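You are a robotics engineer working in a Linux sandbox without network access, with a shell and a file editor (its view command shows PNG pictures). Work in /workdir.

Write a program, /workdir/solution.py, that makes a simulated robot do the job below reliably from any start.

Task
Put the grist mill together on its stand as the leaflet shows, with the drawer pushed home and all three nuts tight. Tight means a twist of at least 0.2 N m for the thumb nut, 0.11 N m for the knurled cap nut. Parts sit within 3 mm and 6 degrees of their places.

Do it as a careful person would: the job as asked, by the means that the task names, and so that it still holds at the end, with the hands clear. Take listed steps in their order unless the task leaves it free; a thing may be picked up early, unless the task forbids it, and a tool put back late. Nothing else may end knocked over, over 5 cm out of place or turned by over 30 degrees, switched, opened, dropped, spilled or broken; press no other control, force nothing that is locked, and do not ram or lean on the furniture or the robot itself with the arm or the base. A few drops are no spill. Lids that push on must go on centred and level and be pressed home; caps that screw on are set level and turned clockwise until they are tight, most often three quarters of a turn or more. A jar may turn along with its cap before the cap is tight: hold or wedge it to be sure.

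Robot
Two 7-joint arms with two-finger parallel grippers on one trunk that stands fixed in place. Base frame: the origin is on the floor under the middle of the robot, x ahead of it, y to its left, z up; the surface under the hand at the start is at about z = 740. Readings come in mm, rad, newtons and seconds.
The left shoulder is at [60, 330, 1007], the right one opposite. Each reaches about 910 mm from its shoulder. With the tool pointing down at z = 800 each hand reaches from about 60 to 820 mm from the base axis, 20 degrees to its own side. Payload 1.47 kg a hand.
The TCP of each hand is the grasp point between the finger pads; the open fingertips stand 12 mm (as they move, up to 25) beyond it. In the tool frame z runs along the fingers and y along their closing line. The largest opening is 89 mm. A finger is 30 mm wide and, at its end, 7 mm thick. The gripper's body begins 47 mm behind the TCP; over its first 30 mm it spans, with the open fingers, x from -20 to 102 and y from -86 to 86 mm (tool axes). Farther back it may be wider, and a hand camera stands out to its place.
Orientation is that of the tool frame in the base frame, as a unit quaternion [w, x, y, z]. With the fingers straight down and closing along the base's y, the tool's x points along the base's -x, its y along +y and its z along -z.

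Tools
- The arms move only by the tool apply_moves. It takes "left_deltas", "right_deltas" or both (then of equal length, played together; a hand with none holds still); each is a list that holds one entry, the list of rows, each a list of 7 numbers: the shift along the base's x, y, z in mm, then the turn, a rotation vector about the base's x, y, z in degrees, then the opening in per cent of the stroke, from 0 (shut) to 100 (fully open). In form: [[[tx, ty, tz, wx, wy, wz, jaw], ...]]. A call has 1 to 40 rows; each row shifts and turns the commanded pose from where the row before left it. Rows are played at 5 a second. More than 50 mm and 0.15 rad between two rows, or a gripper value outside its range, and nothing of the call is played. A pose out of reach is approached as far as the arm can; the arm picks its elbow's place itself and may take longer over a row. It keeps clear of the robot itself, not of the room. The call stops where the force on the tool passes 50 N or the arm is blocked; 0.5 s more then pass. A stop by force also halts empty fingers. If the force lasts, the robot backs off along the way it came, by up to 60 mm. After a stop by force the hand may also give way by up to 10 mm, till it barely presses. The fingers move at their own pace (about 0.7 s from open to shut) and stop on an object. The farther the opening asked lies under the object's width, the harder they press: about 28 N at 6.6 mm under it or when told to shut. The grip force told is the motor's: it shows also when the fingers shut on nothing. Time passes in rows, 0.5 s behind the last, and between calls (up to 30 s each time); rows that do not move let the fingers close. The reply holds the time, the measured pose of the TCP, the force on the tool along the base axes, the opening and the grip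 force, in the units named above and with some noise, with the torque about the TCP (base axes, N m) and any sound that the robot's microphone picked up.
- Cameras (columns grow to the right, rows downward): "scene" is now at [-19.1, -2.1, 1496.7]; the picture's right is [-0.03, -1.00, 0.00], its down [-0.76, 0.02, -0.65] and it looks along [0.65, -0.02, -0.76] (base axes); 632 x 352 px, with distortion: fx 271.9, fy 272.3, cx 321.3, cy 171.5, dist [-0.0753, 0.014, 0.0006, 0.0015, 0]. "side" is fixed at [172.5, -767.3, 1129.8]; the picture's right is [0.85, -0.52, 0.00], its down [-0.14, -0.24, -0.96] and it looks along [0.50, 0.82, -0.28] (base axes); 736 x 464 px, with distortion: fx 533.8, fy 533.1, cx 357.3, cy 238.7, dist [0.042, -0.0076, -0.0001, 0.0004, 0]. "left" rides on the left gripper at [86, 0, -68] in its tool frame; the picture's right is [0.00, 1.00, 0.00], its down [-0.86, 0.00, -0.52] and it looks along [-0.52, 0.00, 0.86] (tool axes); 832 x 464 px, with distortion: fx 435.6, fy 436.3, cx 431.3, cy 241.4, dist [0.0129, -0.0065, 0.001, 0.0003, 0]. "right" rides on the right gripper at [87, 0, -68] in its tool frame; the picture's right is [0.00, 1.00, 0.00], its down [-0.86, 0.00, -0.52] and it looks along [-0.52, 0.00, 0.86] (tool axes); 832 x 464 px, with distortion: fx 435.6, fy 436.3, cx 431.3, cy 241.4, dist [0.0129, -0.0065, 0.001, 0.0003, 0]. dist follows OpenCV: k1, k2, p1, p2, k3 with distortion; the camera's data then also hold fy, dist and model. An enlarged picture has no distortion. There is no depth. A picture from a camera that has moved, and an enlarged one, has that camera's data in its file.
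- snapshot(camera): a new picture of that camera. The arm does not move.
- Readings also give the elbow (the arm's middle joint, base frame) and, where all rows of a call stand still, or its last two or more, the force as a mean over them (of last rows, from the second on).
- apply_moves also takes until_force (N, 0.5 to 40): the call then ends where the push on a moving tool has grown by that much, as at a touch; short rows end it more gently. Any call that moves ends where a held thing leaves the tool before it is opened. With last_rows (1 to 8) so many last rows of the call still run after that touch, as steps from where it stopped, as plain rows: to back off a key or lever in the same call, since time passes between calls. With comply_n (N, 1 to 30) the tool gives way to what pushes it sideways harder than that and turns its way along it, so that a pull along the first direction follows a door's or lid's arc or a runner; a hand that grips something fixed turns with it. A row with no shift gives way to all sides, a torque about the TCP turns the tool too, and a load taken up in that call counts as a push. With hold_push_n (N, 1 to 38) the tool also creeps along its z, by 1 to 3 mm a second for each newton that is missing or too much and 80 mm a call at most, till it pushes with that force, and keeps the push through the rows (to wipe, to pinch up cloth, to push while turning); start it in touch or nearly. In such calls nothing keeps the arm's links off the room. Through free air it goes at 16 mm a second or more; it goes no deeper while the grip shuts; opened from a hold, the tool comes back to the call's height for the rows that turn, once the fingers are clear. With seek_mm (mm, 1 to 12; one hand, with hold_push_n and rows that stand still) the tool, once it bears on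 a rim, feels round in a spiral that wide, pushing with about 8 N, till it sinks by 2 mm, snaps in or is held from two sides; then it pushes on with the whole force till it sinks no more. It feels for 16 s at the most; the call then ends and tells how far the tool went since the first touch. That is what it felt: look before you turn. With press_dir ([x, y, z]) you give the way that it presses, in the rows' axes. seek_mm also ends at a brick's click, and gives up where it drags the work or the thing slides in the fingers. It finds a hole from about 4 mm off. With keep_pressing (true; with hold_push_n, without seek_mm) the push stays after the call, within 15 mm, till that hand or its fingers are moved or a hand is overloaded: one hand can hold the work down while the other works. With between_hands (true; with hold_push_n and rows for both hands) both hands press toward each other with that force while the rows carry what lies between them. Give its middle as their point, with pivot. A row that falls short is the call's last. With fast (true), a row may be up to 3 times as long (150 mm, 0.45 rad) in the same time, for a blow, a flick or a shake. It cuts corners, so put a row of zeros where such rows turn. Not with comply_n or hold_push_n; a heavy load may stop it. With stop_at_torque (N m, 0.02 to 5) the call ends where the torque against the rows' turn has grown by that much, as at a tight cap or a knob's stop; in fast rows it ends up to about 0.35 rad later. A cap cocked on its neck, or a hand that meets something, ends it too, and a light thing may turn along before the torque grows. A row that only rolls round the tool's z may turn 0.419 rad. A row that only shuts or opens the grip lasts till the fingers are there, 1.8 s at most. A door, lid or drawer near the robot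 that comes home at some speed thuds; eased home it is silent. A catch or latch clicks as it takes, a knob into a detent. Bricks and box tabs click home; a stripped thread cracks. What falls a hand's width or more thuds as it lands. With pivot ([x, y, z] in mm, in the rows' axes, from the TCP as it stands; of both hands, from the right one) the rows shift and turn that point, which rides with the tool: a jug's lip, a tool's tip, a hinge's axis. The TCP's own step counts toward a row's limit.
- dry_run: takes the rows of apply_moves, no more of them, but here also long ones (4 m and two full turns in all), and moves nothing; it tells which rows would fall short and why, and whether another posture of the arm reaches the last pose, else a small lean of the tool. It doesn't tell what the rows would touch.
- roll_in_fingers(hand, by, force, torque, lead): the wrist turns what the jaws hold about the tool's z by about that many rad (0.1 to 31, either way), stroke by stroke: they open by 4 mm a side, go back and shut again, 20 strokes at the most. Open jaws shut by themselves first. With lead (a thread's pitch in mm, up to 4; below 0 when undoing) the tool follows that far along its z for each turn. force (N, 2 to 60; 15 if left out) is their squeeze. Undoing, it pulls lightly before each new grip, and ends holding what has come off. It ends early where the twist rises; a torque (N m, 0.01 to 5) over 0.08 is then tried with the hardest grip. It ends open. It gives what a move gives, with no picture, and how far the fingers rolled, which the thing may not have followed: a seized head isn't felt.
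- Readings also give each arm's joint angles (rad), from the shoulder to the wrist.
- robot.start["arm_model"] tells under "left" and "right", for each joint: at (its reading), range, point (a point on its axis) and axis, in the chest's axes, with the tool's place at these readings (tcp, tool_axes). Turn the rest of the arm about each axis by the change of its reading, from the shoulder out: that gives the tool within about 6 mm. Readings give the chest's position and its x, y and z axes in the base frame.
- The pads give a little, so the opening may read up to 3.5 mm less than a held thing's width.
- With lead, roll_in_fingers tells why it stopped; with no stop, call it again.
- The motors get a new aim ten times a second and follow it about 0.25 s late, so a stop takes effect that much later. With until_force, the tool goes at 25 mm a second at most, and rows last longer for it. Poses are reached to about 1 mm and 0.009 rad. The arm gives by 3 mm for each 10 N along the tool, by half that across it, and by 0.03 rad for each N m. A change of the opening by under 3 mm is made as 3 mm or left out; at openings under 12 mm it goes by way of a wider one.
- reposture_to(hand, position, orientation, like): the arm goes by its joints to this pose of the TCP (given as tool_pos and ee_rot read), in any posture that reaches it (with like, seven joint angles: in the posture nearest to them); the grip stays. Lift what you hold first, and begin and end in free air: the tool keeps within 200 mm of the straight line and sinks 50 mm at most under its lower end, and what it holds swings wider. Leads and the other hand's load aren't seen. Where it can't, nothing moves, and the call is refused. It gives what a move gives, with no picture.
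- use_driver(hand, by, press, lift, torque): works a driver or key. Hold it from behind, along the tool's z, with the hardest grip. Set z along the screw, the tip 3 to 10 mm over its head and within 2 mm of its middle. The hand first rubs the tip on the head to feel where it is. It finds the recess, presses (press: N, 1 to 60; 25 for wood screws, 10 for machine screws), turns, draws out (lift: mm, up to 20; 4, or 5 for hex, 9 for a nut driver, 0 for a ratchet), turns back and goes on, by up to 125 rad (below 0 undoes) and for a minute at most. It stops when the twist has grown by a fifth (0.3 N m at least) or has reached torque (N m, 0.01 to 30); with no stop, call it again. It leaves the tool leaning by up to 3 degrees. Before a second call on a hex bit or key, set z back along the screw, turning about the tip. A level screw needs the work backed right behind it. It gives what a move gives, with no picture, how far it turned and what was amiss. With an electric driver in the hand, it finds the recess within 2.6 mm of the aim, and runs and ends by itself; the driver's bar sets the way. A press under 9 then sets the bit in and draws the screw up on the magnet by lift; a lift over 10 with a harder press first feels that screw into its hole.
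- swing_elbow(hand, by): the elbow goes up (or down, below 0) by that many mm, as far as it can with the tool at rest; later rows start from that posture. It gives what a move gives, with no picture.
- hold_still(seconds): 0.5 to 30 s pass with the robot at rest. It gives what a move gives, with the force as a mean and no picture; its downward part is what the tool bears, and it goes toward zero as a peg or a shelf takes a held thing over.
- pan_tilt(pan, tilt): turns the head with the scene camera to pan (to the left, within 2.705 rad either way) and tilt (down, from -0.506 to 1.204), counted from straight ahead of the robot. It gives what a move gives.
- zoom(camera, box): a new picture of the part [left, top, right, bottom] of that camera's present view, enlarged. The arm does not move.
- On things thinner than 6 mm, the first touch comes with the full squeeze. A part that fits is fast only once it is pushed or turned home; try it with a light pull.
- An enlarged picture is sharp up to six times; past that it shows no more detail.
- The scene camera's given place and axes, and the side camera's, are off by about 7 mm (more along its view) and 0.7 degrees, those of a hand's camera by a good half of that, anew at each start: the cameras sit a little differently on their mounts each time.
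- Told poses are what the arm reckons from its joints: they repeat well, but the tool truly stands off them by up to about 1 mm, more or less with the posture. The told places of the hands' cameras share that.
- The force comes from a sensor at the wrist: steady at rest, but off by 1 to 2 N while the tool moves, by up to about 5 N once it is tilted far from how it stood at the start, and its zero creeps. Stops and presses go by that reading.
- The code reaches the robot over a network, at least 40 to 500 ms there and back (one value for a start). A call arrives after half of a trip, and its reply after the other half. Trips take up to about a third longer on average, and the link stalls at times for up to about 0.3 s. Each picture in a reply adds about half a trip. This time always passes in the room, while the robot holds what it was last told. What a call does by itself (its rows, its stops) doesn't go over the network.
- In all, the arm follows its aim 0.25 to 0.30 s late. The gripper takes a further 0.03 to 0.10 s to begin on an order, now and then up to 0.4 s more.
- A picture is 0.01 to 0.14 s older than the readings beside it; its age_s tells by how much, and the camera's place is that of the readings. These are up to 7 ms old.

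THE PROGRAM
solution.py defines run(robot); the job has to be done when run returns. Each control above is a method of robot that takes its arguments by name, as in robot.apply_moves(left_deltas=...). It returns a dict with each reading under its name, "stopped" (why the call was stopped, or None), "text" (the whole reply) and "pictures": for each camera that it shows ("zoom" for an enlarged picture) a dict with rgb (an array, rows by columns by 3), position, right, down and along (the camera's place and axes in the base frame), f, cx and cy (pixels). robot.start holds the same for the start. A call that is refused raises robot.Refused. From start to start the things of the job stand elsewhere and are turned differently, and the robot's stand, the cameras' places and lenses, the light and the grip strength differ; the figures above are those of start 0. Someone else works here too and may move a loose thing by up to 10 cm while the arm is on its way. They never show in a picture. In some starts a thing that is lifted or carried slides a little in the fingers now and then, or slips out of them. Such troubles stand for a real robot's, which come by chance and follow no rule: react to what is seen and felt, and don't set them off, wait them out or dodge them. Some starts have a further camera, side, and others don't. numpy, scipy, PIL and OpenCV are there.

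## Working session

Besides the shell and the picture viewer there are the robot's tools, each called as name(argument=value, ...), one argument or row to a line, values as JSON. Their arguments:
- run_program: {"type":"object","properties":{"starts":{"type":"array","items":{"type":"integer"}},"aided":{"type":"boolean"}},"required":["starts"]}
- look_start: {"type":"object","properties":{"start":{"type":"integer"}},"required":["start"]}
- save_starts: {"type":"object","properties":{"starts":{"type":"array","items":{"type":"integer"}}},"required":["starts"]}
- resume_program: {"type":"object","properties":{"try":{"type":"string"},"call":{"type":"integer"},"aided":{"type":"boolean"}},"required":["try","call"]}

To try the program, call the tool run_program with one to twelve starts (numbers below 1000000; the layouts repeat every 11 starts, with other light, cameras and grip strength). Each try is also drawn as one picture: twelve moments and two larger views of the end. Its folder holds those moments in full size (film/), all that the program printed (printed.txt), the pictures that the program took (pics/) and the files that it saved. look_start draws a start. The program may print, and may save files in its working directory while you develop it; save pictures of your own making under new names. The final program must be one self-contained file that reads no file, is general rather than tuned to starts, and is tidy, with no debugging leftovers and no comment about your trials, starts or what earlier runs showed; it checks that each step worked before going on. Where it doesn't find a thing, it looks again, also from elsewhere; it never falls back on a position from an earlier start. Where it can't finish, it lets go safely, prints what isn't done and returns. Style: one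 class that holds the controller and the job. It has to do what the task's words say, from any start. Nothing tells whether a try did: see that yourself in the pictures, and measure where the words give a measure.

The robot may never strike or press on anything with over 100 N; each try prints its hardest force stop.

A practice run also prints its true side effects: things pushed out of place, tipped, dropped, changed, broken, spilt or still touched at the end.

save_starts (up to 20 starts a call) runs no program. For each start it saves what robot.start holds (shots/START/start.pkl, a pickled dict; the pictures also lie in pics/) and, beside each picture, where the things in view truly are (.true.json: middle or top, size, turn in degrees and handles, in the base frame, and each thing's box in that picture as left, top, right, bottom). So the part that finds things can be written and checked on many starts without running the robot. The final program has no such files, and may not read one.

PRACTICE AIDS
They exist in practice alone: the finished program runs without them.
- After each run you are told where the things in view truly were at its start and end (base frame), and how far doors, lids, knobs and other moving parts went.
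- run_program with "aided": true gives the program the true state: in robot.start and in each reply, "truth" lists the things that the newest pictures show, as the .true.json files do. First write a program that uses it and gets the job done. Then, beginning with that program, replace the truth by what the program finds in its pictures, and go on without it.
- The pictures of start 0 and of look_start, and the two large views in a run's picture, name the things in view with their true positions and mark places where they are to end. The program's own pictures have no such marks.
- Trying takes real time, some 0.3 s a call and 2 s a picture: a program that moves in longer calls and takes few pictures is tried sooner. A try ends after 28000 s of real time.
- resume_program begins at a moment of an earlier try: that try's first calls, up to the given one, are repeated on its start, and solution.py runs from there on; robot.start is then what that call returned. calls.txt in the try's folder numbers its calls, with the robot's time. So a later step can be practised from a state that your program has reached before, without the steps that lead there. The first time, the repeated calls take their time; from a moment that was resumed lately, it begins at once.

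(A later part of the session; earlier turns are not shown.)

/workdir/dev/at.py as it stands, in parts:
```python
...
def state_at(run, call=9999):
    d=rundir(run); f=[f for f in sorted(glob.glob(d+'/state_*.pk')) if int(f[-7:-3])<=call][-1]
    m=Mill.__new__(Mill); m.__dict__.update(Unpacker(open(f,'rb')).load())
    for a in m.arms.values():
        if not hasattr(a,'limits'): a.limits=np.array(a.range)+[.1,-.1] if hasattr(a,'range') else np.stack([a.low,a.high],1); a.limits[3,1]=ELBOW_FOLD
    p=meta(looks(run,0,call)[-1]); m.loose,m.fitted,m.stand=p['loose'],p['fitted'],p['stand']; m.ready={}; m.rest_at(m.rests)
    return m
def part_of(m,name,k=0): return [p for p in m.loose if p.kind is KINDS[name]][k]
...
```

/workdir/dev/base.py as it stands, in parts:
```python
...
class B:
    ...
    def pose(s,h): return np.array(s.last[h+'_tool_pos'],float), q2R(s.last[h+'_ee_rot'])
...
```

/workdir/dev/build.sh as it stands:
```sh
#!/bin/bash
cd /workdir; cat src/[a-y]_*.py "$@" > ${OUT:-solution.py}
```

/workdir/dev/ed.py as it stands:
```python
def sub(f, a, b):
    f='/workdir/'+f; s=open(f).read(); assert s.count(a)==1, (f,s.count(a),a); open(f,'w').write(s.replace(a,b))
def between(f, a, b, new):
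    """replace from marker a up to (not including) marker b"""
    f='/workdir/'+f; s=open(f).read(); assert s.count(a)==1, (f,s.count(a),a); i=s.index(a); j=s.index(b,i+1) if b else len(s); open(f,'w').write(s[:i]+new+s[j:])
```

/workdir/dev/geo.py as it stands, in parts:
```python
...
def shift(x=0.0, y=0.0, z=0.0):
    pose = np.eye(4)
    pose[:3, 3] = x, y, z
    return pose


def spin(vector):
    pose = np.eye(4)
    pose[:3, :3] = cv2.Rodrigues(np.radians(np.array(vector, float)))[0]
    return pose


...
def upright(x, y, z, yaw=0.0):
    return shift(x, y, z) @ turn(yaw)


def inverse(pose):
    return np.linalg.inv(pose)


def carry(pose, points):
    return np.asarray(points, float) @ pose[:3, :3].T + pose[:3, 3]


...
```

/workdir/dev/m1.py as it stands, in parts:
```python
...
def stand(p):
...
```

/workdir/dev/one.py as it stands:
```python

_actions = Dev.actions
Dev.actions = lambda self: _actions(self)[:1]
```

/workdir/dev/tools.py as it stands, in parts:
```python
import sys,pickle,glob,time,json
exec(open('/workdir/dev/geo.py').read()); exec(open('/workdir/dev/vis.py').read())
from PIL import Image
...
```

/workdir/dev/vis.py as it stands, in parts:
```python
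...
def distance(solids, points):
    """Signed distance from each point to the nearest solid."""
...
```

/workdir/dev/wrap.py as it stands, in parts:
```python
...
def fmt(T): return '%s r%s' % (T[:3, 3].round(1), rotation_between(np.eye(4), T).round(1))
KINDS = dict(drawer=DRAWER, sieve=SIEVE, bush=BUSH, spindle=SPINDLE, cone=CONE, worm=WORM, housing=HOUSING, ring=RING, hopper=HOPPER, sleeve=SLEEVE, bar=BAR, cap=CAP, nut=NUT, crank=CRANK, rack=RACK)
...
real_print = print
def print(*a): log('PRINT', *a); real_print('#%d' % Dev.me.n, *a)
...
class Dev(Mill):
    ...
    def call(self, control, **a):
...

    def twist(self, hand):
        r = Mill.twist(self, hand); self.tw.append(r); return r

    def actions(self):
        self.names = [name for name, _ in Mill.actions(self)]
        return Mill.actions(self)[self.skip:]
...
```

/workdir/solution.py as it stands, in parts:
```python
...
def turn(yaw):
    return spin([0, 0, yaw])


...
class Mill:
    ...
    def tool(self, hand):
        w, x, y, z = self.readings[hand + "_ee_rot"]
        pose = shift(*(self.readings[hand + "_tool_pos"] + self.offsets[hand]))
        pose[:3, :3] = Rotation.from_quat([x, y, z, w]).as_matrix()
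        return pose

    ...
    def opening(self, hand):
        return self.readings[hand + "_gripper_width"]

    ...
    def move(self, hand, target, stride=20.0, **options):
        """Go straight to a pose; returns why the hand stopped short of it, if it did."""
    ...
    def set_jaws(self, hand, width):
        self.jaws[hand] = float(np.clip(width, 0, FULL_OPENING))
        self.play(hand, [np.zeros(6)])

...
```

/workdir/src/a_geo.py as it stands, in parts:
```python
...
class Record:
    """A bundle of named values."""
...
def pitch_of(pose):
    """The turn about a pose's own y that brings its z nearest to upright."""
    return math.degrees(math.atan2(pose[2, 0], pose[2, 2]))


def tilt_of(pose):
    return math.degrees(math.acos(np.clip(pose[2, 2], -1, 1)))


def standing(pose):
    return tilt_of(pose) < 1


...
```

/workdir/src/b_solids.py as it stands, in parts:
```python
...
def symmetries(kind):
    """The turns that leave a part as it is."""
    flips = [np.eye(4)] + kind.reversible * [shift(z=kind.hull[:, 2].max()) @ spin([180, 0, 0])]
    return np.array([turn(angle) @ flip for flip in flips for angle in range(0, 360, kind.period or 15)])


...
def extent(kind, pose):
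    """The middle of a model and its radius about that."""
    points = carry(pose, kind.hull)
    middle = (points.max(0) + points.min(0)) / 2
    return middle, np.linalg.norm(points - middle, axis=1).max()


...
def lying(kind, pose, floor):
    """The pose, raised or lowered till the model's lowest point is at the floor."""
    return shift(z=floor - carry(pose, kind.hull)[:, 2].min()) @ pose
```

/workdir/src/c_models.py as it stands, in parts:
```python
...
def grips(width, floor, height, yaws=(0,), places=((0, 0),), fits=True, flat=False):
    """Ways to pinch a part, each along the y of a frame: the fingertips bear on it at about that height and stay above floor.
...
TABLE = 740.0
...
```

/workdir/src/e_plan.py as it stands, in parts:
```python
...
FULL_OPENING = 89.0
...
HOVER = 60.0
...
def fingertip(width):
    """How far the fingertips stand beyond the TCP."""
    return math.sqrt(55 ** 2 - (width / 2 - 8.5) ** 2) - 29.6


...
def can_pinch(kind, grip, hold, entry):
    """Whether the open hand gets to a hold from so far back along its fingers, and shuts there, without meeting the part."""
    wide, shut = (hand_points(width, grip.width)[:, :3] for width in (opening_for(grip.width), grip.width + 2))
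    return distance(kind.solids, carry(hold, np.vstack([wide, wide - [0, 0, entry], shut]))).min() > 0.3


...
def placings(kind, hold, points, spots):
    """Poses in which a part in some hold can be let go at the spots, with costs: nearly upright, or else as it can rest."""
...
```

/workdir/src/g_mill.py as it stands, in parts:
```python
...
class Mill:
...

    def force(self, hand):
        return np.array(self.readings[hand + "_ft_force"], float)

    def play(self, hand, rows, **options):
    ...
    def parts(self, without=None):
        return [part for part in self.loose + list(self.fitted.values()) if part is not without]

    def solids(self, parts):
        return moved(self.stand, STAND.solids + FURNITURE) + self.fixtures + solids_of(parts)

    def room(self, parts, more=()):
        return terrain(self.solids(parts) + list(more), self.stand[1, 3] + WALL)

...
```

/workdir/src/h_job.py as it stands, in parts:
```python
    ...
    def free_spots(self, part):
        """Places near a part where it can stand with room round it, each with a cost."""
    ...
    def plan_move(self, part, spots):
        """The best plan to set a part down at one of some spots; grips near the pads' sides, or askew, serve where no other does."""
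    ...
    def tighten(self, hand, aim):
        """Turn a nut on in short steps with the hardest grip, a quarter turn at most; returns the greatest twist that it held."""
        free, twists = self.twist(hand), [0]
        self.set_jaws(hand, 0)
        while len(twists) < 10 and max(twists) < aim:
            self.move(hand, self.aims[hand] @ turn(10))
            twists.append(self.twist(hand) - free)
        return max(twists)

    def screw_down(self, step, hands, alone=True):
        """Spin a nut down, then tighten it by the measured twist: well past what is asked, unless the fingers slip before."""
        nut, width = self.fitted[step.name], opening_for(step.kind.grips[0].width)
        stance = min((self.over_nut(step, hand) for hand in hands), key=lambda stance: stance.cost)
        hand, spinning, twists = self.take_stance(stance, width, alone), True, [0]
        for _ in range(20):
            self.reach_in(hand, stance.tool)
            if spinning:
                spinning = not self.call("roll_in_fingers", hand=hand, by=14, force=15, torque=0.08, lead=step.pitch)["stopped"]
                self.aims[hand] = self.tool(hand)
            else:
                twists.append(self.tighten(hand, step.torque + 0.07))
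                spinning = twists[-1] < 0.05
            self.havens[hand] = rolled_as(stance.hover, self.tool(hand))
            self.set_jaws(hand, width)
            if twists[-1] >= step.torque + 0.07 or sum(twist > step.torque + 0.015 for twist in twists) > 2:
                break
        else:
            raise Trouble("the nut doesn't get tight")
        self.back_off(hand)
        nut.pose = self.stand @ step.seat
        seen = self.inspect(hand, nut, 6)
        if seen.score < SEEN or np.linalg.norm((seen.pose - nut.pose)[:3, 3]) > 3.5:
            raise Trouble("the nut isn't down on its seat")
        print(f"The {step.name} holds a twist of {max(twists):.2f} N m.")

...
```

```bash
cd /workdir; grep -A1 'roll_' runs/034_start82/log.txt | grep -v '^--' | grep -v twist\ fit | cut -c1-170 | paste - - | sed 's/by=14,force=15,torque=0.08,//; s/  */ /g' | cut -c1-200; grep '== twist' runs/034_start82/log.txt; grep -h 'roll_' runs/029_start82/log.txt -A1 | grep TEXT
```

```text
#499 t1056 roll_ l lead=1.25 -> [678.1 86.5 927.5] w40.0 F[0.6, 0.0, 0.0] j7 -1.28 	 TEXT ['fingers rolled: 13.998', 'strokes: 6']
#502 t1115 roll_ l lead=1.25 -> [678. 86.3 927. ] w40.0 F[0.3, -0.1, 0.0] j7 -1.30 	 TEXT ['fingers rolled: 13.998', 'strokes: 6']
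#505 t1169 roll_ l lead=1.25 -> [677.4 85.8 927.4] w40.8 F[0.5, -0.1, 0.1] j7 0.65 the twist at the wrist rose to the torque asked for	 TEXT ['fingers rolled: 9.704', 'strokes: 6']
#622 t1412 roll_ r lead=1.25 -> [677.8 -45.5 926.3] w38.8 F[0.3, -0.1, -0.7] j7 1.45 	 TEXT ['fingers rolled: 13.998', 'strokes: 6']
#625 t1470 roll_ r lead=1.25 -> [678. -46.1 927.9] w40.8 F[0.2, 0.1, -0.6] j7 1.44 	 TEXT ['fingers rolled: 13.998', 'strokes: 6']
#628 t1525 roll_ r lead=1.25 -> [677.7 -46.3 927.6] w40.8 F[0.2, 0.0, -0.6] j7 -0.39 the twist at the wrist rose to the torque asked for	 TEXT ['fingers rolled: 9.634', 'strokes: 6']
#883 t2010 roll_ l lead=1.0 -> [676.9 21.5 954.9] w33.2 F[0.9, 0.4, 0.1] j7 -1.34 	 TEXT ['fingers rolled: 13.998', 'strokes: 6']
#886 t2065 roll_ l lead=1.0 -> [677.3 22.1 954.2] w33.5 F[0.9, 0.3, 0.2] j7 -1.33 	 TEXT ['fingers rolled: 13.998', 'strokes: 6']
#889 t2116 roll_ l lead=1.0 -> [676.6 21.2 954.8] w33.5 F[1.0, 0.3, 0.1] j7 0.41 the twist at the wrist rose to the torque asked for	 TEXT ['fingers rolled: 9.983', 'strokes: 6']
== twist fit the left thumb nut 0.20 grip 27.8 [ 0.12  0.01 -0.04  0.13  0.15  0.1  -0.1   0.16  0.2 ]
== twist fit the left thumb nut 0.20 grip 28.1 [ 0.16  0.15  0.06 -0.06  0.12  0.11 -0.05  0.1   0.2 ]
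== twist fit the left thumb nut 0.17 grip 28.1 [ 0.16  0.11  0.08 -0.13  0.17  0.1   0.02  0.08  0.14]
== twist fit the left thumb nut 0.27 grip 27.5 [ 0.13  0.13  0.01 -0.03  0.27]
== twist fit the right thumb nut 0.17 grip 27.5 [ 0.16  0.15  0.17  0.01  0.01  0.16  0.12 -0.04  0.13]
== twist fit the right thumb nut 0.18 grip 27.8 [-0.02  0.17  0.18  0.01 -0.11  0.18  0.11 -0.06  0.08]
== twist fit the right thumb nut 0.25 grip 28.3 [-0.08  0.25  0.21  0.01 -0.14  0.21  0.11 -0.04  0.08]
== twist fit the right thumb nut 0.23 grip 27.8 [ 0.03  0.15  0.17  0.11 -0.04  0.23  0.12 -0.01  0.  ]
== twist fit the right thumb nut 0.21 grip 27.9 [ 0.04  0.06  0.21  0.09 -0.07  0.21  0.12 -0.02  0.01]
== twist fit the right thumb nut 0.21 grip 28.0 [-0.03  0.08  0.15  0.11 -0.11  0.21  0.1  -0.01 -0.09]
== twist fit the right thumb nut 0.22 grip 27.6 [-0.04  0.04  0.17  0.06 -0.09  0.22  0.14  0.05 -0.08]
== twist fit the cap nut 0.22 grip 27.9 [0.   0.17 0.22]
     TEXT ['fingers rolled: 13.998', 'strokes: 6']
     TEXT ['fingers rolled: 13.998', 'strokes: 6']
     TEXT ['fingers rolled: 10.263', 'strokes: 7']
     TEXT ['fingers rolled: 13.998', 'strokes: 6']
     TEXT ['fingers rolled: 13.998', 'strokes: 6']
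     TEXT ['fingers rolled: 10.332', 'strokes: 6']
     TEXT ['fingers rolled: 13.998', 'strokes: 6']
     TEXT ['fingers rolled: 13.998', 'strokes: 6']
     TEXT ['fingers rolled: 12.182', 'strokes: 9']
```

```bash
cd /workdir; cat > dev/exp11.py <<'E'

def nut_yaw(self, hand):
    r = self.robot.snapshot(camera=hand)
    return [(t['yaw'], t['centre'][2]) for t in r['truth'] if 'nut' in t['name'] and abs(t['centre'][2] - 904) < 5]
def tighten(self, hand, aim):
    self.tw = []; self.k = getattr(self, 'k', 0) + 1
    free, out = self.twist(hand), []
    real_print('before', nut_yaw(self, hand))
    self.set_jaws(hand, 0)
    for k in range(24):
        self.move(hand, self.aims[hand] @ turn(2.5))
        out.append('%d/%d' % (100 * (self.readings[hand + '_moment'][2] - free), 100 * (self.twist(hand) - free)))
        if k % 6 == 5: out.append(str(nut_yaw(self, hand)) + ' w%.1f' % self.opening(hand))
    real_print(' '.join(out))
    if self.k == 3:
        self.set_jaws(hand, 41); self.move(hand, self.aims[hand] @ turn(-60))
        for torque in (0.25, 0.33, 0.33, 0.45):
            start = self.aims[hand]
            r = self.call("roll_in_fingers", hand=hand, by=3, force=15, torque=torque, lead=1.25); self.aims[hand] = self.tool(hand)
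            real_print(torque, r['stopped'], [l for l in r['text'].split('\n') if 'rolled' in l or 'strokes' in l], nut_yaw(self, hand))
            self.move(hand, start)
        return 1
    return 0.1
Dev.tighten = tighten
E
dev/build.sh dev/wrap.py dev/state.py dev/one.py dev/exp11.py; python3 -m py_compile solution.py
```

```text
(no output)
```

resume_program(
  try="029_start82",
  call=467,
  aided=true,
)

```text
start 82: the program ran to its end; ended at 1509 s after 232 calls; force stops 0; side effects: none; picture: runs/035_start82/film.png
truly, at the start (base frame, mm): grits drawer middle [572.0, 392.0, 760.0], turned -105.0 degrees; sieve ring middle [538.0, 5.0, 745.0], turned 71.0 degrees; brass bush middle [562.0, -194.0, 748.0], turned 157.0 degrees; brass bush middle [371.0, -124.0, 748.0], turned 71.0 degrees; mill spindle middle [787.0, -314.0, 816.0], turned -72.0 degrees; cone burr middle [542.0, -132.0, 751.0], turned 129.0 degrees; feed worm middle [630.0, -169.0, 752.0], turned 111.0 degrees; burr housing middle [697.0, 242.0, 758.0], turned 163.0 degrees; ring burr middle [550.0, 126.0, 751.0], turned 26.0 degrees; enamel hopper middle [748.0, 446.0, 763.0], turned -146.0 degrees; spacer sleeve middle [754.0, -210.0, 790.0], turned -72.0 degrees; spacer sleeve middle [769.0, -257.0, 790.0], turned -72.0 degrees; bridge bar middle [719.0, -284.0, 760.0], turned -72.0 degrees; mill crank middle [845.0, 25.0, 759.0], turned 15.0 degrees; thumb nut middle [679.0, -125.0, 746.0], turned -86.0 degrees; thumb nut middle [502.0, -249.0, 746.0], turned -48.0 degrees
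truly, at the end (base frame, mm): grits drawer middle [666.0, 21.0, 766.0], turned -90.0 degrees; sieve ring middle [678.0, 20.0, 803.0], turned 130.0 degrees; brass bush middle [562.0, -194.0, 748.0], turned 157.0 degrees; mill spindle middle [678.0, 20.0, 867.0], turned -34.0 degrees; cone burr middle [678.0, 19.0, 829.0], turned -154.0 degrees; feed worm middle [679.0, 20.0, 852.0], turned 86.0 degrees; burr housing middle [678.0, 20.0, 816.0], turned -90.0 degrees; ring burr middle [679.0, 20.0, 832.0], turned 91.0 degrees; enamel hopper middle [679.0, 20.0, 857.0], turned 127.0 degrees; spacer sleeve middle [678.0, 86.0, 848.0], turned 38.0 degrees; spacer sleeve middle [678.0, -47.0, 848.0], turned 54.0 degrees; bridge bar middle [678.0, 20.0, 894.0], turned -90.0 degrees; mill crank middle [501.0, 260.0, 759.0], turned 105.0 degrees; thumb nut middle [679.0, -125.0, 746.0], turned -86.0 degrees; thumb nut middle [678.0, 86.0, 904.0], turned -104.0 degrees; knurled cap nut middle [650.0, -427.0, 747.0], turned 11.0 degrees
before [(-75.0, 904.0)]
4/7 7/0 15/3 13/10 23/9 18/10 [(-87.0, 904.0)] w26.8 17/13 15/6 10/6 8/0 3/0 -2/-6 [(-87.0, 904.0)] w26.0 17/12 24/15 27/27 30/20 38/21 39/21 [(-95.0, 904.0)] w26.0 34/18 34/21 29/15 26/11 24/9 20/9 [(-97.0, 904.0)] w26.8
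before [(-97.0, 904.0)]
-1/-1 8/-6 23/12 37/23 41/24 32/17 [(-98.0, 904.0)] w26.4 31/13 26/11 26/20 22/9 20/7 17/11 [(-98.0, 904.0)] w26.8 14/-2 9/3 6/0 -1/-6 6/3 24/18 [(-98.0, 904.0)] w25.6 37/20 41/27 34/18 30/17 30/21 25/15 [(-100.0, 904.0)] w26.8
before [(-100.0, 904.0)]
6/-5 -3/-16 6/-8 20/13 35/29 37/20 [(-100.0, 904.0)] w26.0 33/18 31/12 26/11 23/20 22/13 18/13 [(-101.0, 904.0)] w26.8 15/4 12/6 8/5 5/0 -3/-10 7/-2 [(-101.0, 904.0)] w26.0 21/12 30/16 38/21 31/16 30/13 25/23 [(-102.0, 904.0)] w26.8
0.25 the twist at the wrist rose to the torque asked for ['fingers rolled: 0.175', 'strokes: 2'] [(-103.0, 904.0)]
0.33 None ['fingers rolled: 2.985', 'strokes: 3'] [(-103.0, 904.0)]
0.33 None ['fingers rolled: 2.985', 'strokes: 3'] [(-104.0, 904.0)]
0.45 None ['fingers rolled: 3.002', 'strokes: 3'] [(-104.0, 904.0)]
#676 The left thumb nut holds a twist of 1.00 N m.
#680 The mill is put together.
calls 680 cpu 3
```

```bash
cd /workdir; cat > /tmp/e.py <<'E'
import sys; sys.path.insert(0,'/workdir/dev')
from ed import *
sub('src/h_job.py','''    def twist(self, hand):
        """The twist about the upright that the hand bears at rest."""
        return self.call("hold_still", seconds=0.5)[hand + "_moment"][2]

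''','')
s=open('src/h_job.py').read()
s=s.replace('step.torque + 0.07','step.torque + 0.1').replace('step.torque + 0.015','step.torque + 0.03')
s=s.replace('''returns the greatest twist that it held."""''','''returns the greatest twist that it held at rest."""')'''[:-2])
open('src/h_job.py','w').write(s)
sub('src/g_mill.py','''    def force(self, hand):
        return np.array(self.readings[hand + "_ft_force"], float)
''','''    def twist(self, hand):
        return self.readings[hand + "_moment"][2]
''')
E
grep -n 'self.force\|\.force(' src/*.py dev/wrap.py; python3 /tmp/e.py; sed -n '/def tighten(/,/def free_hand/p' src/h_job.py; cat src/f_find.py | sed -n 1,200p
```

```text
    def tighten(self, hand, aim):
        """Turn a nut on in short steps with the hardest grip, a quarter turn at most; returns the greatest twist that it held at rest."""
        free, twists = self.twist(hand), [0]
        self.set_jaws(hand, 0)
        while len(twists) < 10 and max(twists) < aim:
            self.move(hand, self.aims[hand] @ turn(10))
            twists.append(self.twist(hand) - free)
        return max(twists)

    def screw_down(self, step, hands, alone=True):
        """Spin a nut down, then tighten it by the measured twist: well past what is asked, unless the fingers slip before."""
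        nut, width = self.fitted[step.name], opening_for(step.kind.grips[0].width)
        stance = min((self.over_nut(step, hand) for hand in hands), key=lambda stance: stance.cost)
        hand, spinning, twists = self.take_stance(stance, width, alone), True, [0]
        for _ in range(20):
            self.reach_in(hand, stance.tool)
            if spinning:
                spinning = not self.call("roll_in_fingers", hand=hand, by=14, force=15, torque=0.08, lead=step.pitch)["stopped"]
                self.aims[hand] = self.tool(hand)
            else:
                twists.append(self.tighten(hand, step.torque + 0.1))
                spinning = twists[-1] < 0.05
            self.havens[hand] = rolled_as(stance.hover, self.tool(hand))
            self.set_jaws(hand, width)
            if twists[-1] >= step.torque + 0.1 or sum(twist > step.torque + 0.03 for twist in twists) > 2:
                break
        else:
            raise Trouble("the nut doesn't get tight")
        self.back_off(hand)
        nut.pose = self.stand @ step.seat
        seen = self.inspect(hand, nut, 6)
        if seen.score < SEEN or np.linalg.norm((seen.pose - nut.pose)[:3, 3]) > 3.5:
            raise Trouble("the nut isn't down on its seat")
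        print(f"The {step.name} holds a twist of {max(twists):.2f} N m.")

    def free_hand(self):


# ---------------------------------------------------------------- finding things in pictures from above

CELL = 1.5
PLAN_CORNER, PLAN_SIZE = np.array([50.0, -760.0]), (710, 1020)
OVERHEAD = np.array([0, 0, 1e5])


def uncovered(view):
    """The pixels that none of the view's screens cover."""
    mask = np.zeros(view.image.shape[:2], np.float32)
    mask[6:-6, 6:-6] = 1
    for solid in view.screens:
        corners = np.clip(project(view, skin([solid], 25)), -1e4, 1e4).round().astype(np.int32)
        cv2.fillConvexPoly(mask, cv2.convexHull(corners), 0)
    return cv2.erode(mask, np.ones((5, 5)))


def plan_layer(view, channels):
    """Channels of values within one, and a last one that counts the view, in per cent where the view is uncovered."""
    return np.int16(100 * np.dstack([channels, np.ones_like(view.image[..., 0])]) * uncovered(view)[..., None])


def overlaid(views, layers, height):
    """The mean of the views' layers in each cell of the plane at a height over the table."""
    cells = np.array([[0, CELL, PLAN_CORNER[0]], [CELL, 0, PLAN_CORNER[1]], [0, 0, TABLE + height], [0, 0, 1]])
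    total = sum(cv2.warpPerspective(layer, view.lens @ inverse(view.camera)[:3] @ cells, PLAN_SIZE[::-1],
                                    flags=cv2.INTER_LINEAR | cv2.WARP_INVERSE_MAP) for view, layer in zip(views, layers))
    return np.int8(total[..., :-1] * (100 / np.float32(total[..., -1:] + 30)))


def ground_plan(views):
    """A function of the height over the table: the views' mean edge direction in each cell of that plane."""
    layers = [plan_layer(view, (edge_directions(view).view(np.complex64).conj() * complex(*view.camera[:2, 0]) ** 2).view(np.float32))
              for view in views]
    return functools.lru_cache(maxsize=None)(lambda height: overlaid(views, layers, height).reshape(-1, 2))


def leftovers(views, frame, bounds, radius, count):
    """Places on a level patch where the views show a thing of about that radius besides their screens, each with its weight."""
    edges = (cv2.GaussianBlur(np.linalg.norm(edge_directions(view), axis=2) * uncovered(view), (0, 0), 3) for view in views)
    busy = overlaid(views, [plan_layer(view, np.sqrt(one)) for view, one in zip(views, edges)], frame[2, 3] + 8 - TABLE)[..., 0]
    corners = (skin(moved(frame, [block(*bounds, -1, 1)]), 1e4)[:, :2] - PLAN_CORNER) / CELL
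    inside = cv2.fillConvexPoly(np.zeros(PLAN_SIZE, np.float32), cv2.convexHull(np.int32(corners[:, ::-1].round())), 1)
    busy = cv2.morphologyEx(inside * np.maximum(busy - 35, 0), cv2.MORPH_OPEN, np.ones((4, 4)))
    busy, places = cv2.GaussianBlur(busy, (0, 0), 0.6 * radius / CELL), []
    while len(places) < count and busy.max() > 0.2:
        _, weight, _, cell = cv2.minMaxLoc(busy)
        places.append((weight, np.r_[PLAN_CORNER + CELL * np.array(cell[::-1]), frame[2, 3]]))
        cv2.circle(busy, cell, round((radius + 12) / CELL), 0, -1)
    return places


def sightings(plane, model, rest, yaws, count):
    """The likeliest few poses of a model that lies on the table as at rest, turned by one of the yaws."""
    samples = outline(model, carry(inverse(rest), OVERHEAD))
    points, tangents = carry(rest, samples[:, :3]), samples[:, 3:] @ rest[:3, :3].T
    shown = (np.abs(tangents[:, 2]) < 0.8) & ~hidden(moved(rest, model.solids), points, OVERHEAD)
    points, tangents = points[shown], tangents[shown]
    busy = np.uint8(np.hypot(*plane(2 * round(points[:, 2].min() / 2) + 4).T) > 25).reshape(PLAN_SIZE)
    busy = cv2.morphologyEx(cv2.morphologyEx(busy, cv2.MORPH_OPEN, np.ones((2, 2))), cv2.MORPH_CLOSE, np.ones((45, 45)))
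    lattice = np.zeros(PLAN_SIZE, bool)
    stride = 1 if len(yaws) == 1 else 2
    lattice[75:-75:stride, 75:-75:stride] = True
    cells = np.flatnonzero(lattice & (busy > 0))
    scores = np.zeros((len(yaws), len(cells)), np.float32)
    for row, yaw in zip(scores, yaws):
        offsets = np.round(carry(turn(yaw), points)[:, :2] / CELL).astype(int) @ [PLAN_SIZE[1], 1]
        angles = np.float32(2 * (np.arctan2(tangents[:, 1], tangents[:, 0]) + math.radians(yaw)))
        for offset, height, direction in zip(offsets, 2 * np.round(points[:, 2] / 2), np.c_[np.cos(angles), np.sin(angles)]):
            row -= np.float32(plane(height).take(cells + offset, 0, mode="clip")) @ direction
    places = PLAN_CORNER + CELL * np.stack(np.unravel_index(cells, PLAN_SIZE), 1)
    poses = []
    for _ in range(count if len(cells) else 0):
        row, column = np.unravel_index(scores.argmax(), scores.shape)
        poses.append(upright(*places[column], TABLE, yaws[row]) @ rest)
        alike = np.abs(wrap(np.array(yaws) - yaws[row])) < 45
        scores[np.ix_(alike, np.hypot(*(places - places[column]).T) < 12)] = -np.inf
    return poses


def wrong_tint(view, model, pose):
    """From 0 to 1, how far a thing's colour is from the model's, which is warmer or cooler than the table."""
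    under, table = sample(view.image, project(view, carry(pose, skin(model.solids, 4)))), view.image[::8, ::8]
    warmth = np.median(under[:, 0] - under[:, 2]) - np.median(table[..., 0] - table[..., 2])
    return np.clip((0.1 - warmth) * model.tint / 0.15, 0, 1)


def confirm(views, model, pose):
    """A pose on the table as the views together give it, and how well they bear it out."""
    found = refine(views, model, pose, [2, 2, 0, 0, 0, 4], shift(*pose[:3, 3]), (3.5, 2, 1.5))
    if found.score:
        found.score -= 0.25 * np.mean([wrong_tint(match.view, model, found.pose) for match in found.matches])
    return found


def locate(view, part, reach, yaws):
    """A part's fit to one picture, slid level by up to reach and turned about the vertical by one of the yaws."""
    middle = shift(*(part.pose[:3, 3] if standing(part.pose) else extent(part.kind, part.pose)[0]))
    start = search([view], part.kind, [middle @ turn(yaw) @ inverse(middle) @ part.pose for yaw in yaws], reach)[0]
    return refine([view], part.kind, start, [3, 3, 0, 0, 0, 3 * (part.kind.period > 0 or not standing(part.pose))], middle)


def still_there(views, part):
    found = confirm(views, part.kind, part.pose)
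    return found.score > 0.4 and np.linalg.norm((found.pose - part.pose)[:3, 3]) < 3


def attitudes(kind, floor):
    """For each way in which a part can rest on the floor, that pose about its middle and the yaws that give it all its looks."""
    middle, radius = extent(kind, np.eye(4))
    stride = min(15, round(240 / radius))
    return [(lying(kind, rest @ shift(*-middle), floor),
             range(0, 360 if abs(rest[2, 2]) < 0.99 else kind.period if kind.period > 60 else 1, stride))
            for rest in [np.eye(4)] + kind.rests]


def jiggle(views, kind, pose):
    """A part's pose in any attitude near the given one; a long part may also be slid along and turned end for end."""
    middle, radius = extent(kind, np.eye(4))
    middle, axes = shift(*middle), np.eye(3)[np.ptp(kind.hull, axis=0).argsort()]
    rounds = [[spin(angle * axis) for axis in (np.zeros(3), *axes, *-axes)] for angle in (24, 12, 12, 6)]
    if radius > 40:
        rounds.insert(-1, [shift(*(along * axes[2])) @ spin(flip * axes[0]) for along in range(-32, 33, 4) for flip in (0, 180)])
    for changes in rounds:
        pose = search(views, kind, [shift(z=-4) @ pose @ middle @ one @ inverse(middle) for one in changes], 5, 8)[0]
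    return pose


def pin_down(views, kind, point):
    """The ways in which a part may lie near a point: at rest on the level of that point, or propped on something."""
    (middle, radius), floor, resting, propped = extent(kind, np.eye(4)), point[2], [], []
    centre, reaches = shift(*middle), (3, 2, 1.5, 1, 0.7)

    def prop(pose):
        propped.append(refine(views, kind, pose, [3, 3, 3, 5, 5, 5], pose @ centre, reaches))

    for rest, yaws in attitudes(kind, floor):
        poses = [upright(*point[:2], 0, yaw) @ rest for yaw in yaws]
        for pose in search(views, kind, poses, 12 + radius / 2)[:3]:
            fit = refine(views, kind, pose, [3, 3, 0.3, 0.1, 0.1, 5], shift(*carry(pose, middle)), reaches)
            fit.pose, fit.evidence = lying(kind, fit.pose, floor), 1.2 * fit.evidence
            resting.append(fit)
        for pose in search(views, kind, poses, 12 + radius / 2, 42)[:3]:
            prop(jiggle(views, kind, pose))
    for angle in (20, 7, 7, 7, 7):
        best = max(propped, key=lambda fit: fit.evidence).pose @ centre
        for axis in (*np.eye(3), *-np.eye(3)):
            prop(best @ spin(angle * axis) @ inverse(centre))
    for fit in resting + propped:
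        fit.evidence *= 1 - 0.5 * np.mean([wrong_tint(view, kind, fit.pose) for view in views])
        fit.pose = max(fit.pose @ symmetries(kind), key=lambda pose: round(pose[2, 2], 6))
    return resting + propped


def depth_into(a, b):
    """How deep two parts lie in one another; below zero where they are apart."""
    return -min(distance(solids_of([p]), carry(q.pose, q.kind.hull)).min() for p, q in ((a, b), (b, a)))


def overlap(a, b):
    (middle, radius), (other, more) = extent(a.kind, a.pose), extent(b.kind, b.pose)
    return np.linalg.norm(middle - other) < radius + more and (depth_into(a, b) > 1 or np.hypot(*(middle - other)[:2]) < 12)


def likeliest(candidates, wanted):
    """The candidates that together explain the most, with no more of a kind than are wanted and no two in one place."""
    candidates = [one for one in candidates if one.score > SEEN]
    if not candidates:
        return []
    rules = [([one.kind is kind for one in candidates], wanted.count(kind)) for kind in wanted]
    rules += [([one in pair for one in candidates], 1) for pair in itertools.combinations(candidates, 2) if overlap(*pair)]
    rows, limits = zip(*rules)
    chosen = milp([SEEN - one.score for one in candidates], integrality=1, bounds=(0, 1),
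                  constraints=(np.array(rows, float), 0, limits)).x
    return [one for one, share in zip(candidates, chosen) if share > 0.5]


def find_rack(views):
    poses = sightings(ground_plan(views), RACK, np.eye(4), range(0, 360, 3), 4)
    return max((confirm(views, RACK, pose) for pose in poses), key=lambda found: found.score)


def find_parts(views, rack, wanted):
    """Those of the wanted kinds that stand upright on the table or in the rack."""
    plane, candidates = ground_plan(views), []
    for kind in dict.fromkeys(wanted):
        yaws = range(0, kind.period, 4) if kind.period > 60 else [0]
        poses = [pose for pose in sightings(plane, kind, np.eye(4), yaws, 8) if not overlap(rack, Record(kind=kind, pose=pose))]
        poses += [rack.pose @ slot for other, slot in RACK_SLOTS if other is kind]
        candidates += [confirm(views, kind, pose) for pose in poses]
    return likeliest(candidates, wanted)
```

View /workdir/runs/034_start82/film.png

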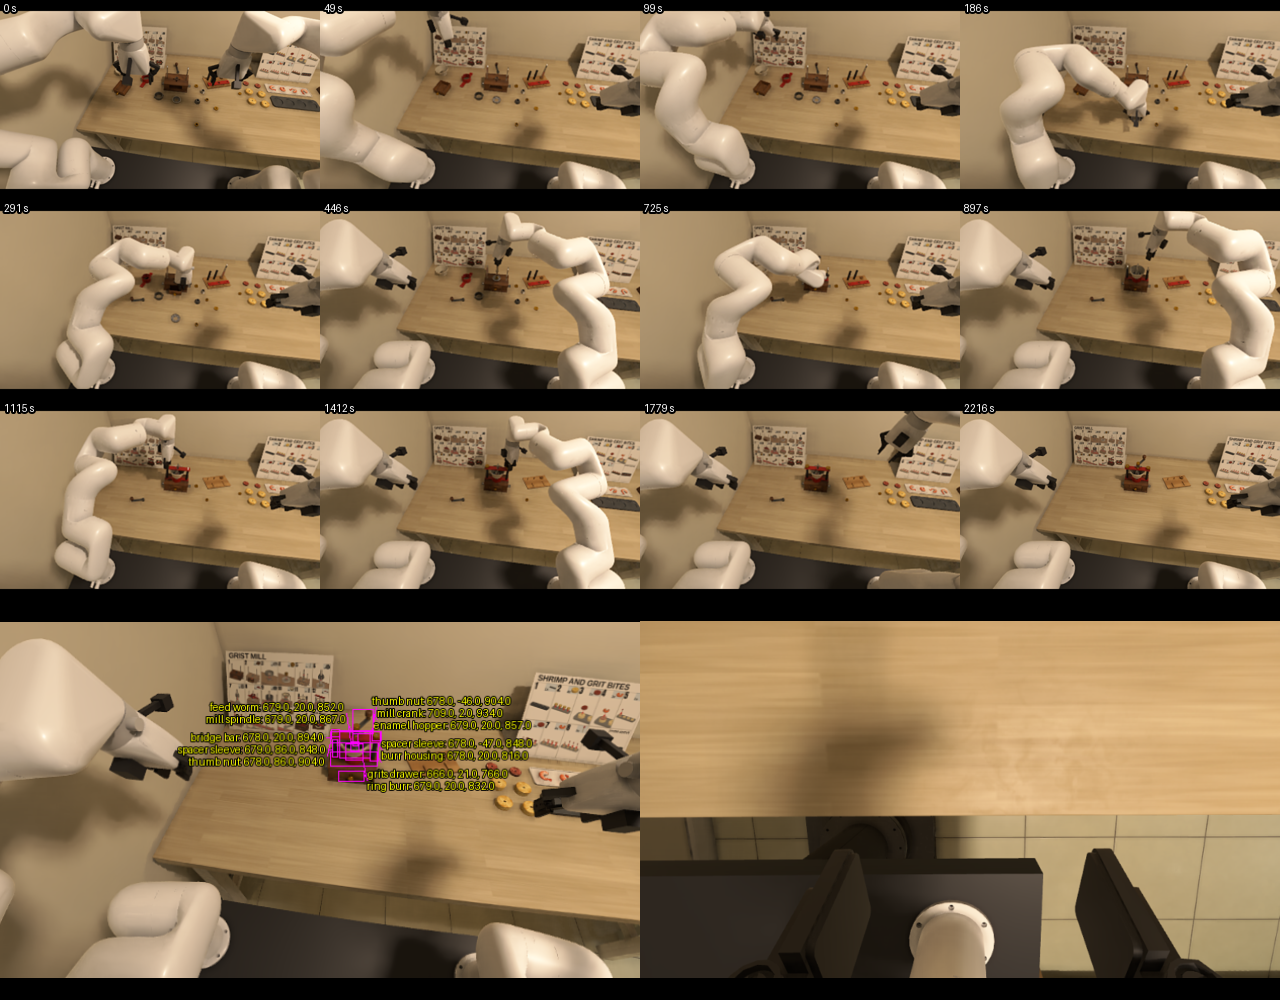

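```bash
cd /workdir; sed -n 1,132p src/b_solids.py | grep -n -A14 'def shape\|def lying\|def skin\|def symmetries'; cat dev/t_mech.py | head -40; cat dev/dry.py | head -70
```

```text
33:def symmetries(kind):
34-    """The turns that leave a part as it is."""
35-    flips = [np.eye(4)] + kind.reversible * [shift(z=kind.hull[:, 2].max()) @ spin([180, 0, 0])]
36-    return np.array([turn(angle) @ flip for flip in flips for angle in range(0, 360, kind.period or 15)])
37-
38-
39-def distance(solids, points):
40-    """Signed distance from each point to the nearest solid."""
41-    nearest = np.full(points.shape[:-1], 1e3)
42-    for solid in solids:
43-        x, y, z = np.moveaxis((points - solid.pose[:3, 3]) @ solid.pose[:3, :3], -1, 0)
44-        if solid.radii is None:
45-            excess = [np.abs(x) - solid.half[0], np.abs(y) - solid.half[1]]
46-        else:
47-            radius, share = np.hypot(x, y), np.clip(z / solid.half[2] / 2 + 0.5, 0, 1)
--
55:def skin(solids, spacing):
56-    """Points all over the solids' surfaces."""
57-    points = []
58-    for solid in solids:
59-        ticks = [np.linspace(-half, half, math.ceil(2 * half / spacing) + 1) for half in solid.half]
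60-        if solid.radii is None:
61-            grid = np.stack(np.meshgrid(*ticks), -1).reshape(-1, 3)
62-            local = grid[(np.abs(grid) > solid.half - 1e-6).any(1)]
63-        else:
64-            local = np.vstack([circle(radius, z, count=max(12, 3 * len(ticks[0])))[:, :3]
65-                               for radius, z in zip(np.linspace(*solid.radii[0], len(ticks[2])), ticks[2])])
66-        points.append(carry(solid.pose, local))
67-    return np.vstack(points)
68-
69-
--
111:def shape(solids, edges, rods=(), reversible=False, **traits):
112-    """A model: solids to hide and to touch, edge samples, and rods (radii, z0, z1, x, y) that show silhouettes."""
113-    return Record(solids=list(solids), edges=np.vstack(edges), rods=[(*rod, 0, 0)[:5] for rod in rods],
114-                  hull=skin(solids, 4), reversible=reversible, **traits)
115-
116-
117-def outline(model, eye):
118-    """The model's edge samples and the silhouettes of its rods, for an eye given in the model's frame."""
119-    samples = [model.edges]
120-    for radii, z0, z1, x, y in model.rods:
121-        foot, top = np.broadcast_to(radii, 2)
122-        cos = (foot + (top - foot) * (eye[2] - z0) / (z1 - z0)) / (math.hypot(eye[0] - x, eye[1] - y) + 1e-6)
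123-        for side in BOTH if abs(cos) < 1 else ():
124-            angle = math.atan2(eye[1] - y, eye[0] - x) + side * math.acos(cos)
125-            ends = [(x + radius * math.cos(angle), y + radius * math.sin(angle), z) for radius, z in ((foot, z0), (top, z1))]
--
130:def lying(kind, pose, floor):
131-    """The pose, raised or lowered till the model's lowest point is at the floor."""
132-    return shift(z=floor - carry(pose, kind.hull)[:, 2].min()) @ pose
import sys; sys.path.insert(0,'/workdir/dev')
from lib import *
import collections
R=collections.defaultdict(list)
for d in sorted(glob.glob('/workdir/runs/018_*')+glob.glob('/workdir/runs/017_*')):
    ms=[meta(f) for f in sorted(glob.glob(d+'/[0-9]*.pkl'))]
    e=np.zeros(3); print(fmt(ms[-1]['stand']))
    for m in ms:
        L=m['held']
        if not L: continue
        P=m['tool']@L.in_hand; c=extent(L.kind,P)[0]
        t=[t for t in m['truth'] if name_of(L.kind) in t['name'] and np.linalg.norm(c-t['centre'])<20]
        if not t: continue
        t=t[0]; err=(np.array(t['centre'])-e-c)@m['tool'][:3,:3]
        G=L.in_hand@upright(*L.grip.point,L.grip.yaw)
        mid=extent(L.kind,np.eye(4))[0]
        yaw=np.degrees(G[0,1]*np.sign(G[1,1]))
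        flat=L.kind in (DRAWER,CRANK,BAR)
        lever=(carry(L.in_hand,mid)-G[:3,3])
        mech=-G[1,3]+(np.radians(yaw)*lever[0] if flat else 0)
        R[name_of(L.kind)].append((err[1],err[1]-mech,G[1,3],yaw))
for k,v in R.items():
    v=np.array(v); print(k,len(v),'vision err y: mean %.2f sd %.2f | mech err mean %.2f sd %.2f | offset %.2f sd %.2f yaw %.2f sd %.2f'%tuple(np.c_[v.mean(0),v.std(0)].ravel()))
print(np.array(R['drawer']).round(2).T)
"""Kinematic rehearsal of the whole job on saved layouts (no pictures)."""
import sys; sys.path.insert(0,'/workdir/dev')
from lib import *
class Fake:
    class Refused(Exception): pass
class Dry(Mill):
    def __init__(s, n):
        r=Fake(); r.start=pickle.load(open(f'/workdir/shots/{n}/start.pkl','rb')); s.q={h:np.array(r.start[h+'_joint angles']) for h in SIDES}; s.w={h:89. for h in SIDES}
        s.layout=pickle.load(open(f'/workdir/dev/layout{n}.pk','rb')); s.notes=[]; s.grip=None
        Mill.__init__(s,r)
    def tool(s,h): return forward(s.arms[h],s.q[h])[0][0]
    def joints(s,h): return s.q[h]
    def opening(s,h): return s.w[h]
    def set_jaws(s,h,w): s.jaws[h]=s.w[h]=w
    def move(s,h,target,stride=20,**o):
        a=s.aims[h]; way=np.r_[target[:3,3]-a[:3,3],rotation_between(a,target)]
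        if o.get('until_force')==15 and stride==5: target=shift(-29)@target
        for f in (.25,.5,.75,1):
            P=shift(*(a[:3,3]+f*(target[:3,3]-a[:3,3])))@spin(f*way[3:])@shift(*-a[:3,3])@a
            q,ok=solve(s.arms[h],P[None],[s.q[h]]); s.q[h]=q[0]
        if not ok[0] or abs(q[0,6])>3.0: s.notes.append('!!UNREACHED %s j7 %.2f'%(target[:3,3].round(0),q[0,6]))
        s.aims[h]=target
    def reposture(s,h,j,splits=2): s.q[h]=np.array(j); s.aims[h]=s.havens[h]=s.tool(h)
    def call(s,c,**a): return dict(stopped='rose to the torque')
    def inspect(s,h,part,reach=7): return Record(pose=part.pose,score=.9)
    def take_aim(s,h,goal): return goal
    def check_load(s,h,view): pass
    def look(s,h,*a): return True
    def find_stand(s):
        if not s.look_down('right',630,-130): s.notes.append('!!no stand view')
        s.stand=s.layout[0]; s.fixtures=moved(s.stand,SURROUNDINGS)
        s.rest_at({hand: postures(s.arms[hand], shift(300, side * 360, 1100) @ hand_down(180, -20))[0][0] for hand, side in SIDES.items()})
    def calibrate(s):
        for hand in SIDES:
            s.set_jaws(hand,0); n=0
            for yaw, lean, reach in STAND_VIEWS:
                n+=bool(s.face([hand], [viewpoint(carry(s.stand,[0,0,20]), SIDES[hand] * (yaw + more), lean, reach) for more in (0, 20, -20, 40, -40)]))
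            s.notes.append('cal%d'%n)
    def survey(s,offset=0):
        for h,side in SIDES.items():
            s.set_jaws(h,89)
            for x,y in SURVEY:
                if not s.look_down(h,x+offset,s.stand[1,3]+side*y): s.notes.append('no view %s %d %d'%(h,x,y))
        if not s.rack:
            _,rack,parts=s.layout
            s.rack=Record(kind=RACK,pose=rack); s.fixtures=solids_of([s.rack]); s.loose=[Record(kind=KINDS[k],pose=p) for k,p in parts]
    def fetch(s,planner):
        plan=s.approach(planner); h,part=plan.hand,plan.part
        s.move(h,part.pose@plan.hold); s.w[h]=plan.grip.width; s.jaws[h]=0
        s.loose.remove(part); s.held[h]=Record(kind=part.kind,in_hand=inverse(plan.hold),grip=plan.grip); s.rise(h,plan.hover)
        s.notes.append('%s%s %d c%.0f'%(name_of(part.kind),'@'+h[0],plan.lean,plan.cost)); return plan
    def put_down(s,h,spots=()): s.notes[-1]+='(aside)'; Mill.put_down(s,h,spots)
    def find_crank(s,h):
        c=s.fitted['crank']
        if not s.face([h],[viewpoint(c.pose[:3,3],180+more,-31,230) for more in (0,30,-30)]): s.notes.append('!!no crank view')
        if getattr(s,'turned',0): c.pose=upright(*c.pose[:3,3],-30+yaw_of(s.stand))
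        return yaw_of(inverse(s.stand)@c.pose)
    def tighten_cap(s,step): Mill.tighten_cap(s,step); s.tight=1; s.turned=0
    def take_stance(s,r,width,alone=True):
        if hasattr(r,'hover') and hasattr(r,'tool'): s.notes.append('[%s c%.1f tilt %.1f]'%(r.hand[0],r.cost,np.degrees(np.arccos(min(1,-r.tool[2,2]))))); s.turned=getattr(s,'tight',0)
        return Mill.take_stance(s,r,width,alone)
if __name__=='__main__':
  for n in map(int,sys.argv[1:]):
    m=Dry(n); t=time.time()
    for name,action in m.actions():
        try: action()
        except Trouble as e: m.notes.append('!!%s: %s'%(name,e)); break
    print(n,'%.0fs'%(time.time()-t),', '.join(m.notes),flush=True)
```

```bash
cd /workdir; export OMP_NUM_THREADS=1 OPENBLAS_NUM_THREADS=1; cat > dev/t_lie.py <<'E'
"""Share of random lying poses for which a move is found."""
import sys; sys.path.insert(0,'/workdir/dev')
from at import *
run,call=sys.argv[1],int(sys.argv[2]); N=int(sys.argv[3])
m=state_at(run,call); rng=np.random.default_rng(1); s=m.stand[:3,3]
for name in sys.argv[4:]:
    kind=KINDS[name]; out=[]; t=time.time()
    m0=[p for p in m.loose if p.kind is not kind]
    while len(out)<N:
        rest=kind.rests[rng.integers(len(kind.rests))]
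        x,y=rng.uniform(430,860),s[1]+rng.uniform(-330,300)
        mid=extent(kind,np.eye(4))[0]
        p=Record(kind=kind,pose=lying(kind,upright(x,y,0,rng.uniform(0,360))@rest@shift(*-mid),TABLE))
        m.loose=list(m0)
        if distance(m.solids(m.parts()),carry(p.pose,kind.hull)).min()<1: continue
        m.loose.append(p)
        c=m.plan_move(p,list(m.free_spots(p))).cost
        out.append((c,x-s[0],y-s[1],tilt_of(p.pose)))
    m.loose=m0
    print(name,'%.0fs'%(time.time()-t),'fail %d/%d'%(sum(np.isinf(o[0]) for o in out),N),[tuple(int(v) for v in o[1:]) for o in out if np.isinf(o[0])],flush=True)
E
(python3 dev/t_lie.py 029_79 175 30 crank worm cap > /tmp/o1.txt &) ; python3 dev/t_lie.py 029_79 175 30 housing ring cone nut > /tmp/o2.txt; sleep 20; cat /tmp/o1.txt /tmp/o2.txt
```

```text
crank 21s fail 2/30 [(219, -4, 79), (70, 106, 79)]
worm 52s fail 3/30 [(216, 76, 90), (162, -294, 90), (215, 77, 90)]
cap 26s fail 0/30 []
housing 36s fail 1/30 [(216, 10, 90)]
ring 32s fail 0/30 []
cone 30s fail 0/30 []
nut 26s fail 2/30 [(70, 36, 180), (162, -323, 90)]
```

```bash
cd /workdir; export OMP_NUM_THREADS=1 OPENBLAS_NUM_THREADS=1; cat > /tmp/e.py <<'E'
import sys; sys.path.insert(0,'/workdir/dev')
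from ed import *
between('src/e_plan.py','def grips_offered(','def can_pinch(','''def depth_at(part, point):
    """How far the fingertips may go below a point of a part that lies."""
    return point[2] - 1.2 - max(TABLE, carry(part.pose, part.kind.hull)[:, 2].min())


def grips_offered(part):
    """The grips on a part. If it lies, those with about a level closing line, tipped to face upward."""
    if standing(part.pose):
        return part.kind.grips
    frames = [(grip, part.pose @ one @ grip.frame) for grip in part.kind.grips for one in symmetries(part.kind)]
    frames.sort(key=lambda pair: abs(pair[1][2, 1]))
    offered = {}
    for grip, frame in frames:
        slope, tipped = abs(frame[2, 1]), pitch_of(frame)
        depth = min(8, depth_at(part, frame[:3, 3]) - slope * (grip.width / 2 + 14))
        if depth > 1.5 and slope <= abs(frames[0][1][2, 1]) + 0.3:
            offered.setdefault((grip, round(tipped / 30) % 12),
                               Record(**{**vars(grip), "frame": grip.frame @ spin([0, tipped, 0]), "depth": depth}))
    return list(offered.values())


def grips_askew(part):
    """Grips from above in all directions, through the points of a part's own grips."""
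    bearing, offered = math.degrees(math.atan2(part.pose[1, 2], part.pose[0, 2])), []
    for grip, yaw in itertools.product({grip.frame[:3, 3].tobytes(): grip for grip in part.kind.grips}.values(), range(16)):
        frame = upright(*(part.pose @ grip.frame)[:3, 3], bearing + 22.5 * yaw)
        along, across, _ = carry(inverse(frame) @ part.pose, part.kind.hull).T
        low, high = np.percentile(across[np.abs(along) < 22], (0, 100))
        width = 4 * math.ceil((high - low) / 4)
        depth = min(8, depth_at(part, frame[:3, 3]) - max(0, fingertip(grip.width) - fingertip(min(width, FULL_OPENING))))
        if depth > 1.5 and width < FULL_OPENING - 4:
            offered.append(Record(width=width, frame=inverse(part.pose) @ frame @ shift(y=(low + high) / 2), depth=depth,
                                  fits=False, flat=False))
    return offered


''')
between('src/h_job.py','        ways = [((0,), (0.5,))','            if np.isfinite(plan.cost):','''        ways = [(grips_offered, (0.5,)), (grips_offered, (0.17, 0.83))] + [(grips_askew, (0.5,))] * (not standing(part.pose))
        for offer, shares in ways:
            plan = self.plan(self.room(self.parts(part)), part, offer(part),
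                             lambda hold, points: placings(part.kind, hold, points, spots), HOVER, shares)
''')
E
python3 /tmp/e.py; cat > /tmp/a.py <<'E'
import sys; sys.path.insert(0,'/workdir/dev')
from at import *
m=state_at('029_79',175)
p=part_of(m,'crank')
t=time.time(); pl=m.plan_move(p,list(m.free_spots(p))); print(pl.cost,time.time()-t, pl.hand, pl.lean, pl.grip.width, fmt(p.pose@pl.grip.frame), fmt(pl.goal))
E
python3 /tmp/a.py; (python3 dev/t_lie.py 029_79 175 30 crank worm cap > /tmp/o1.txt &) ; python3 dev/t_lie.py 029_79 175 30 housing ring cone nut > /tmp/o2.txt; sleep 5; cat /tmp/o1.txt /tmp/o2.txt
```

```text
27.087098319144694 1.5989751815795898 left -10 24 [723.66  23.79 751.92] rot[ -0.     0.   166.03] [ 421.66 -194.66  765.02] rot[   4.26   42.65 -120.88]
crank 27s fail 0/30 []
worm 41s fail 4/30 [(216, 76, 90), (162, -294, 90), (215, 77, 90), (78, 24, 90)]
cap 25s fail 0/30 []
housing 34s fail 1/30 [(216, 10, 90)]
ring 27s fail 1/30 [(194, -5, 90)]
cone 28s fail 0/30 []
nut 28s fail 2/30 [(70, 36, 180), (162, -323, 90)]
```

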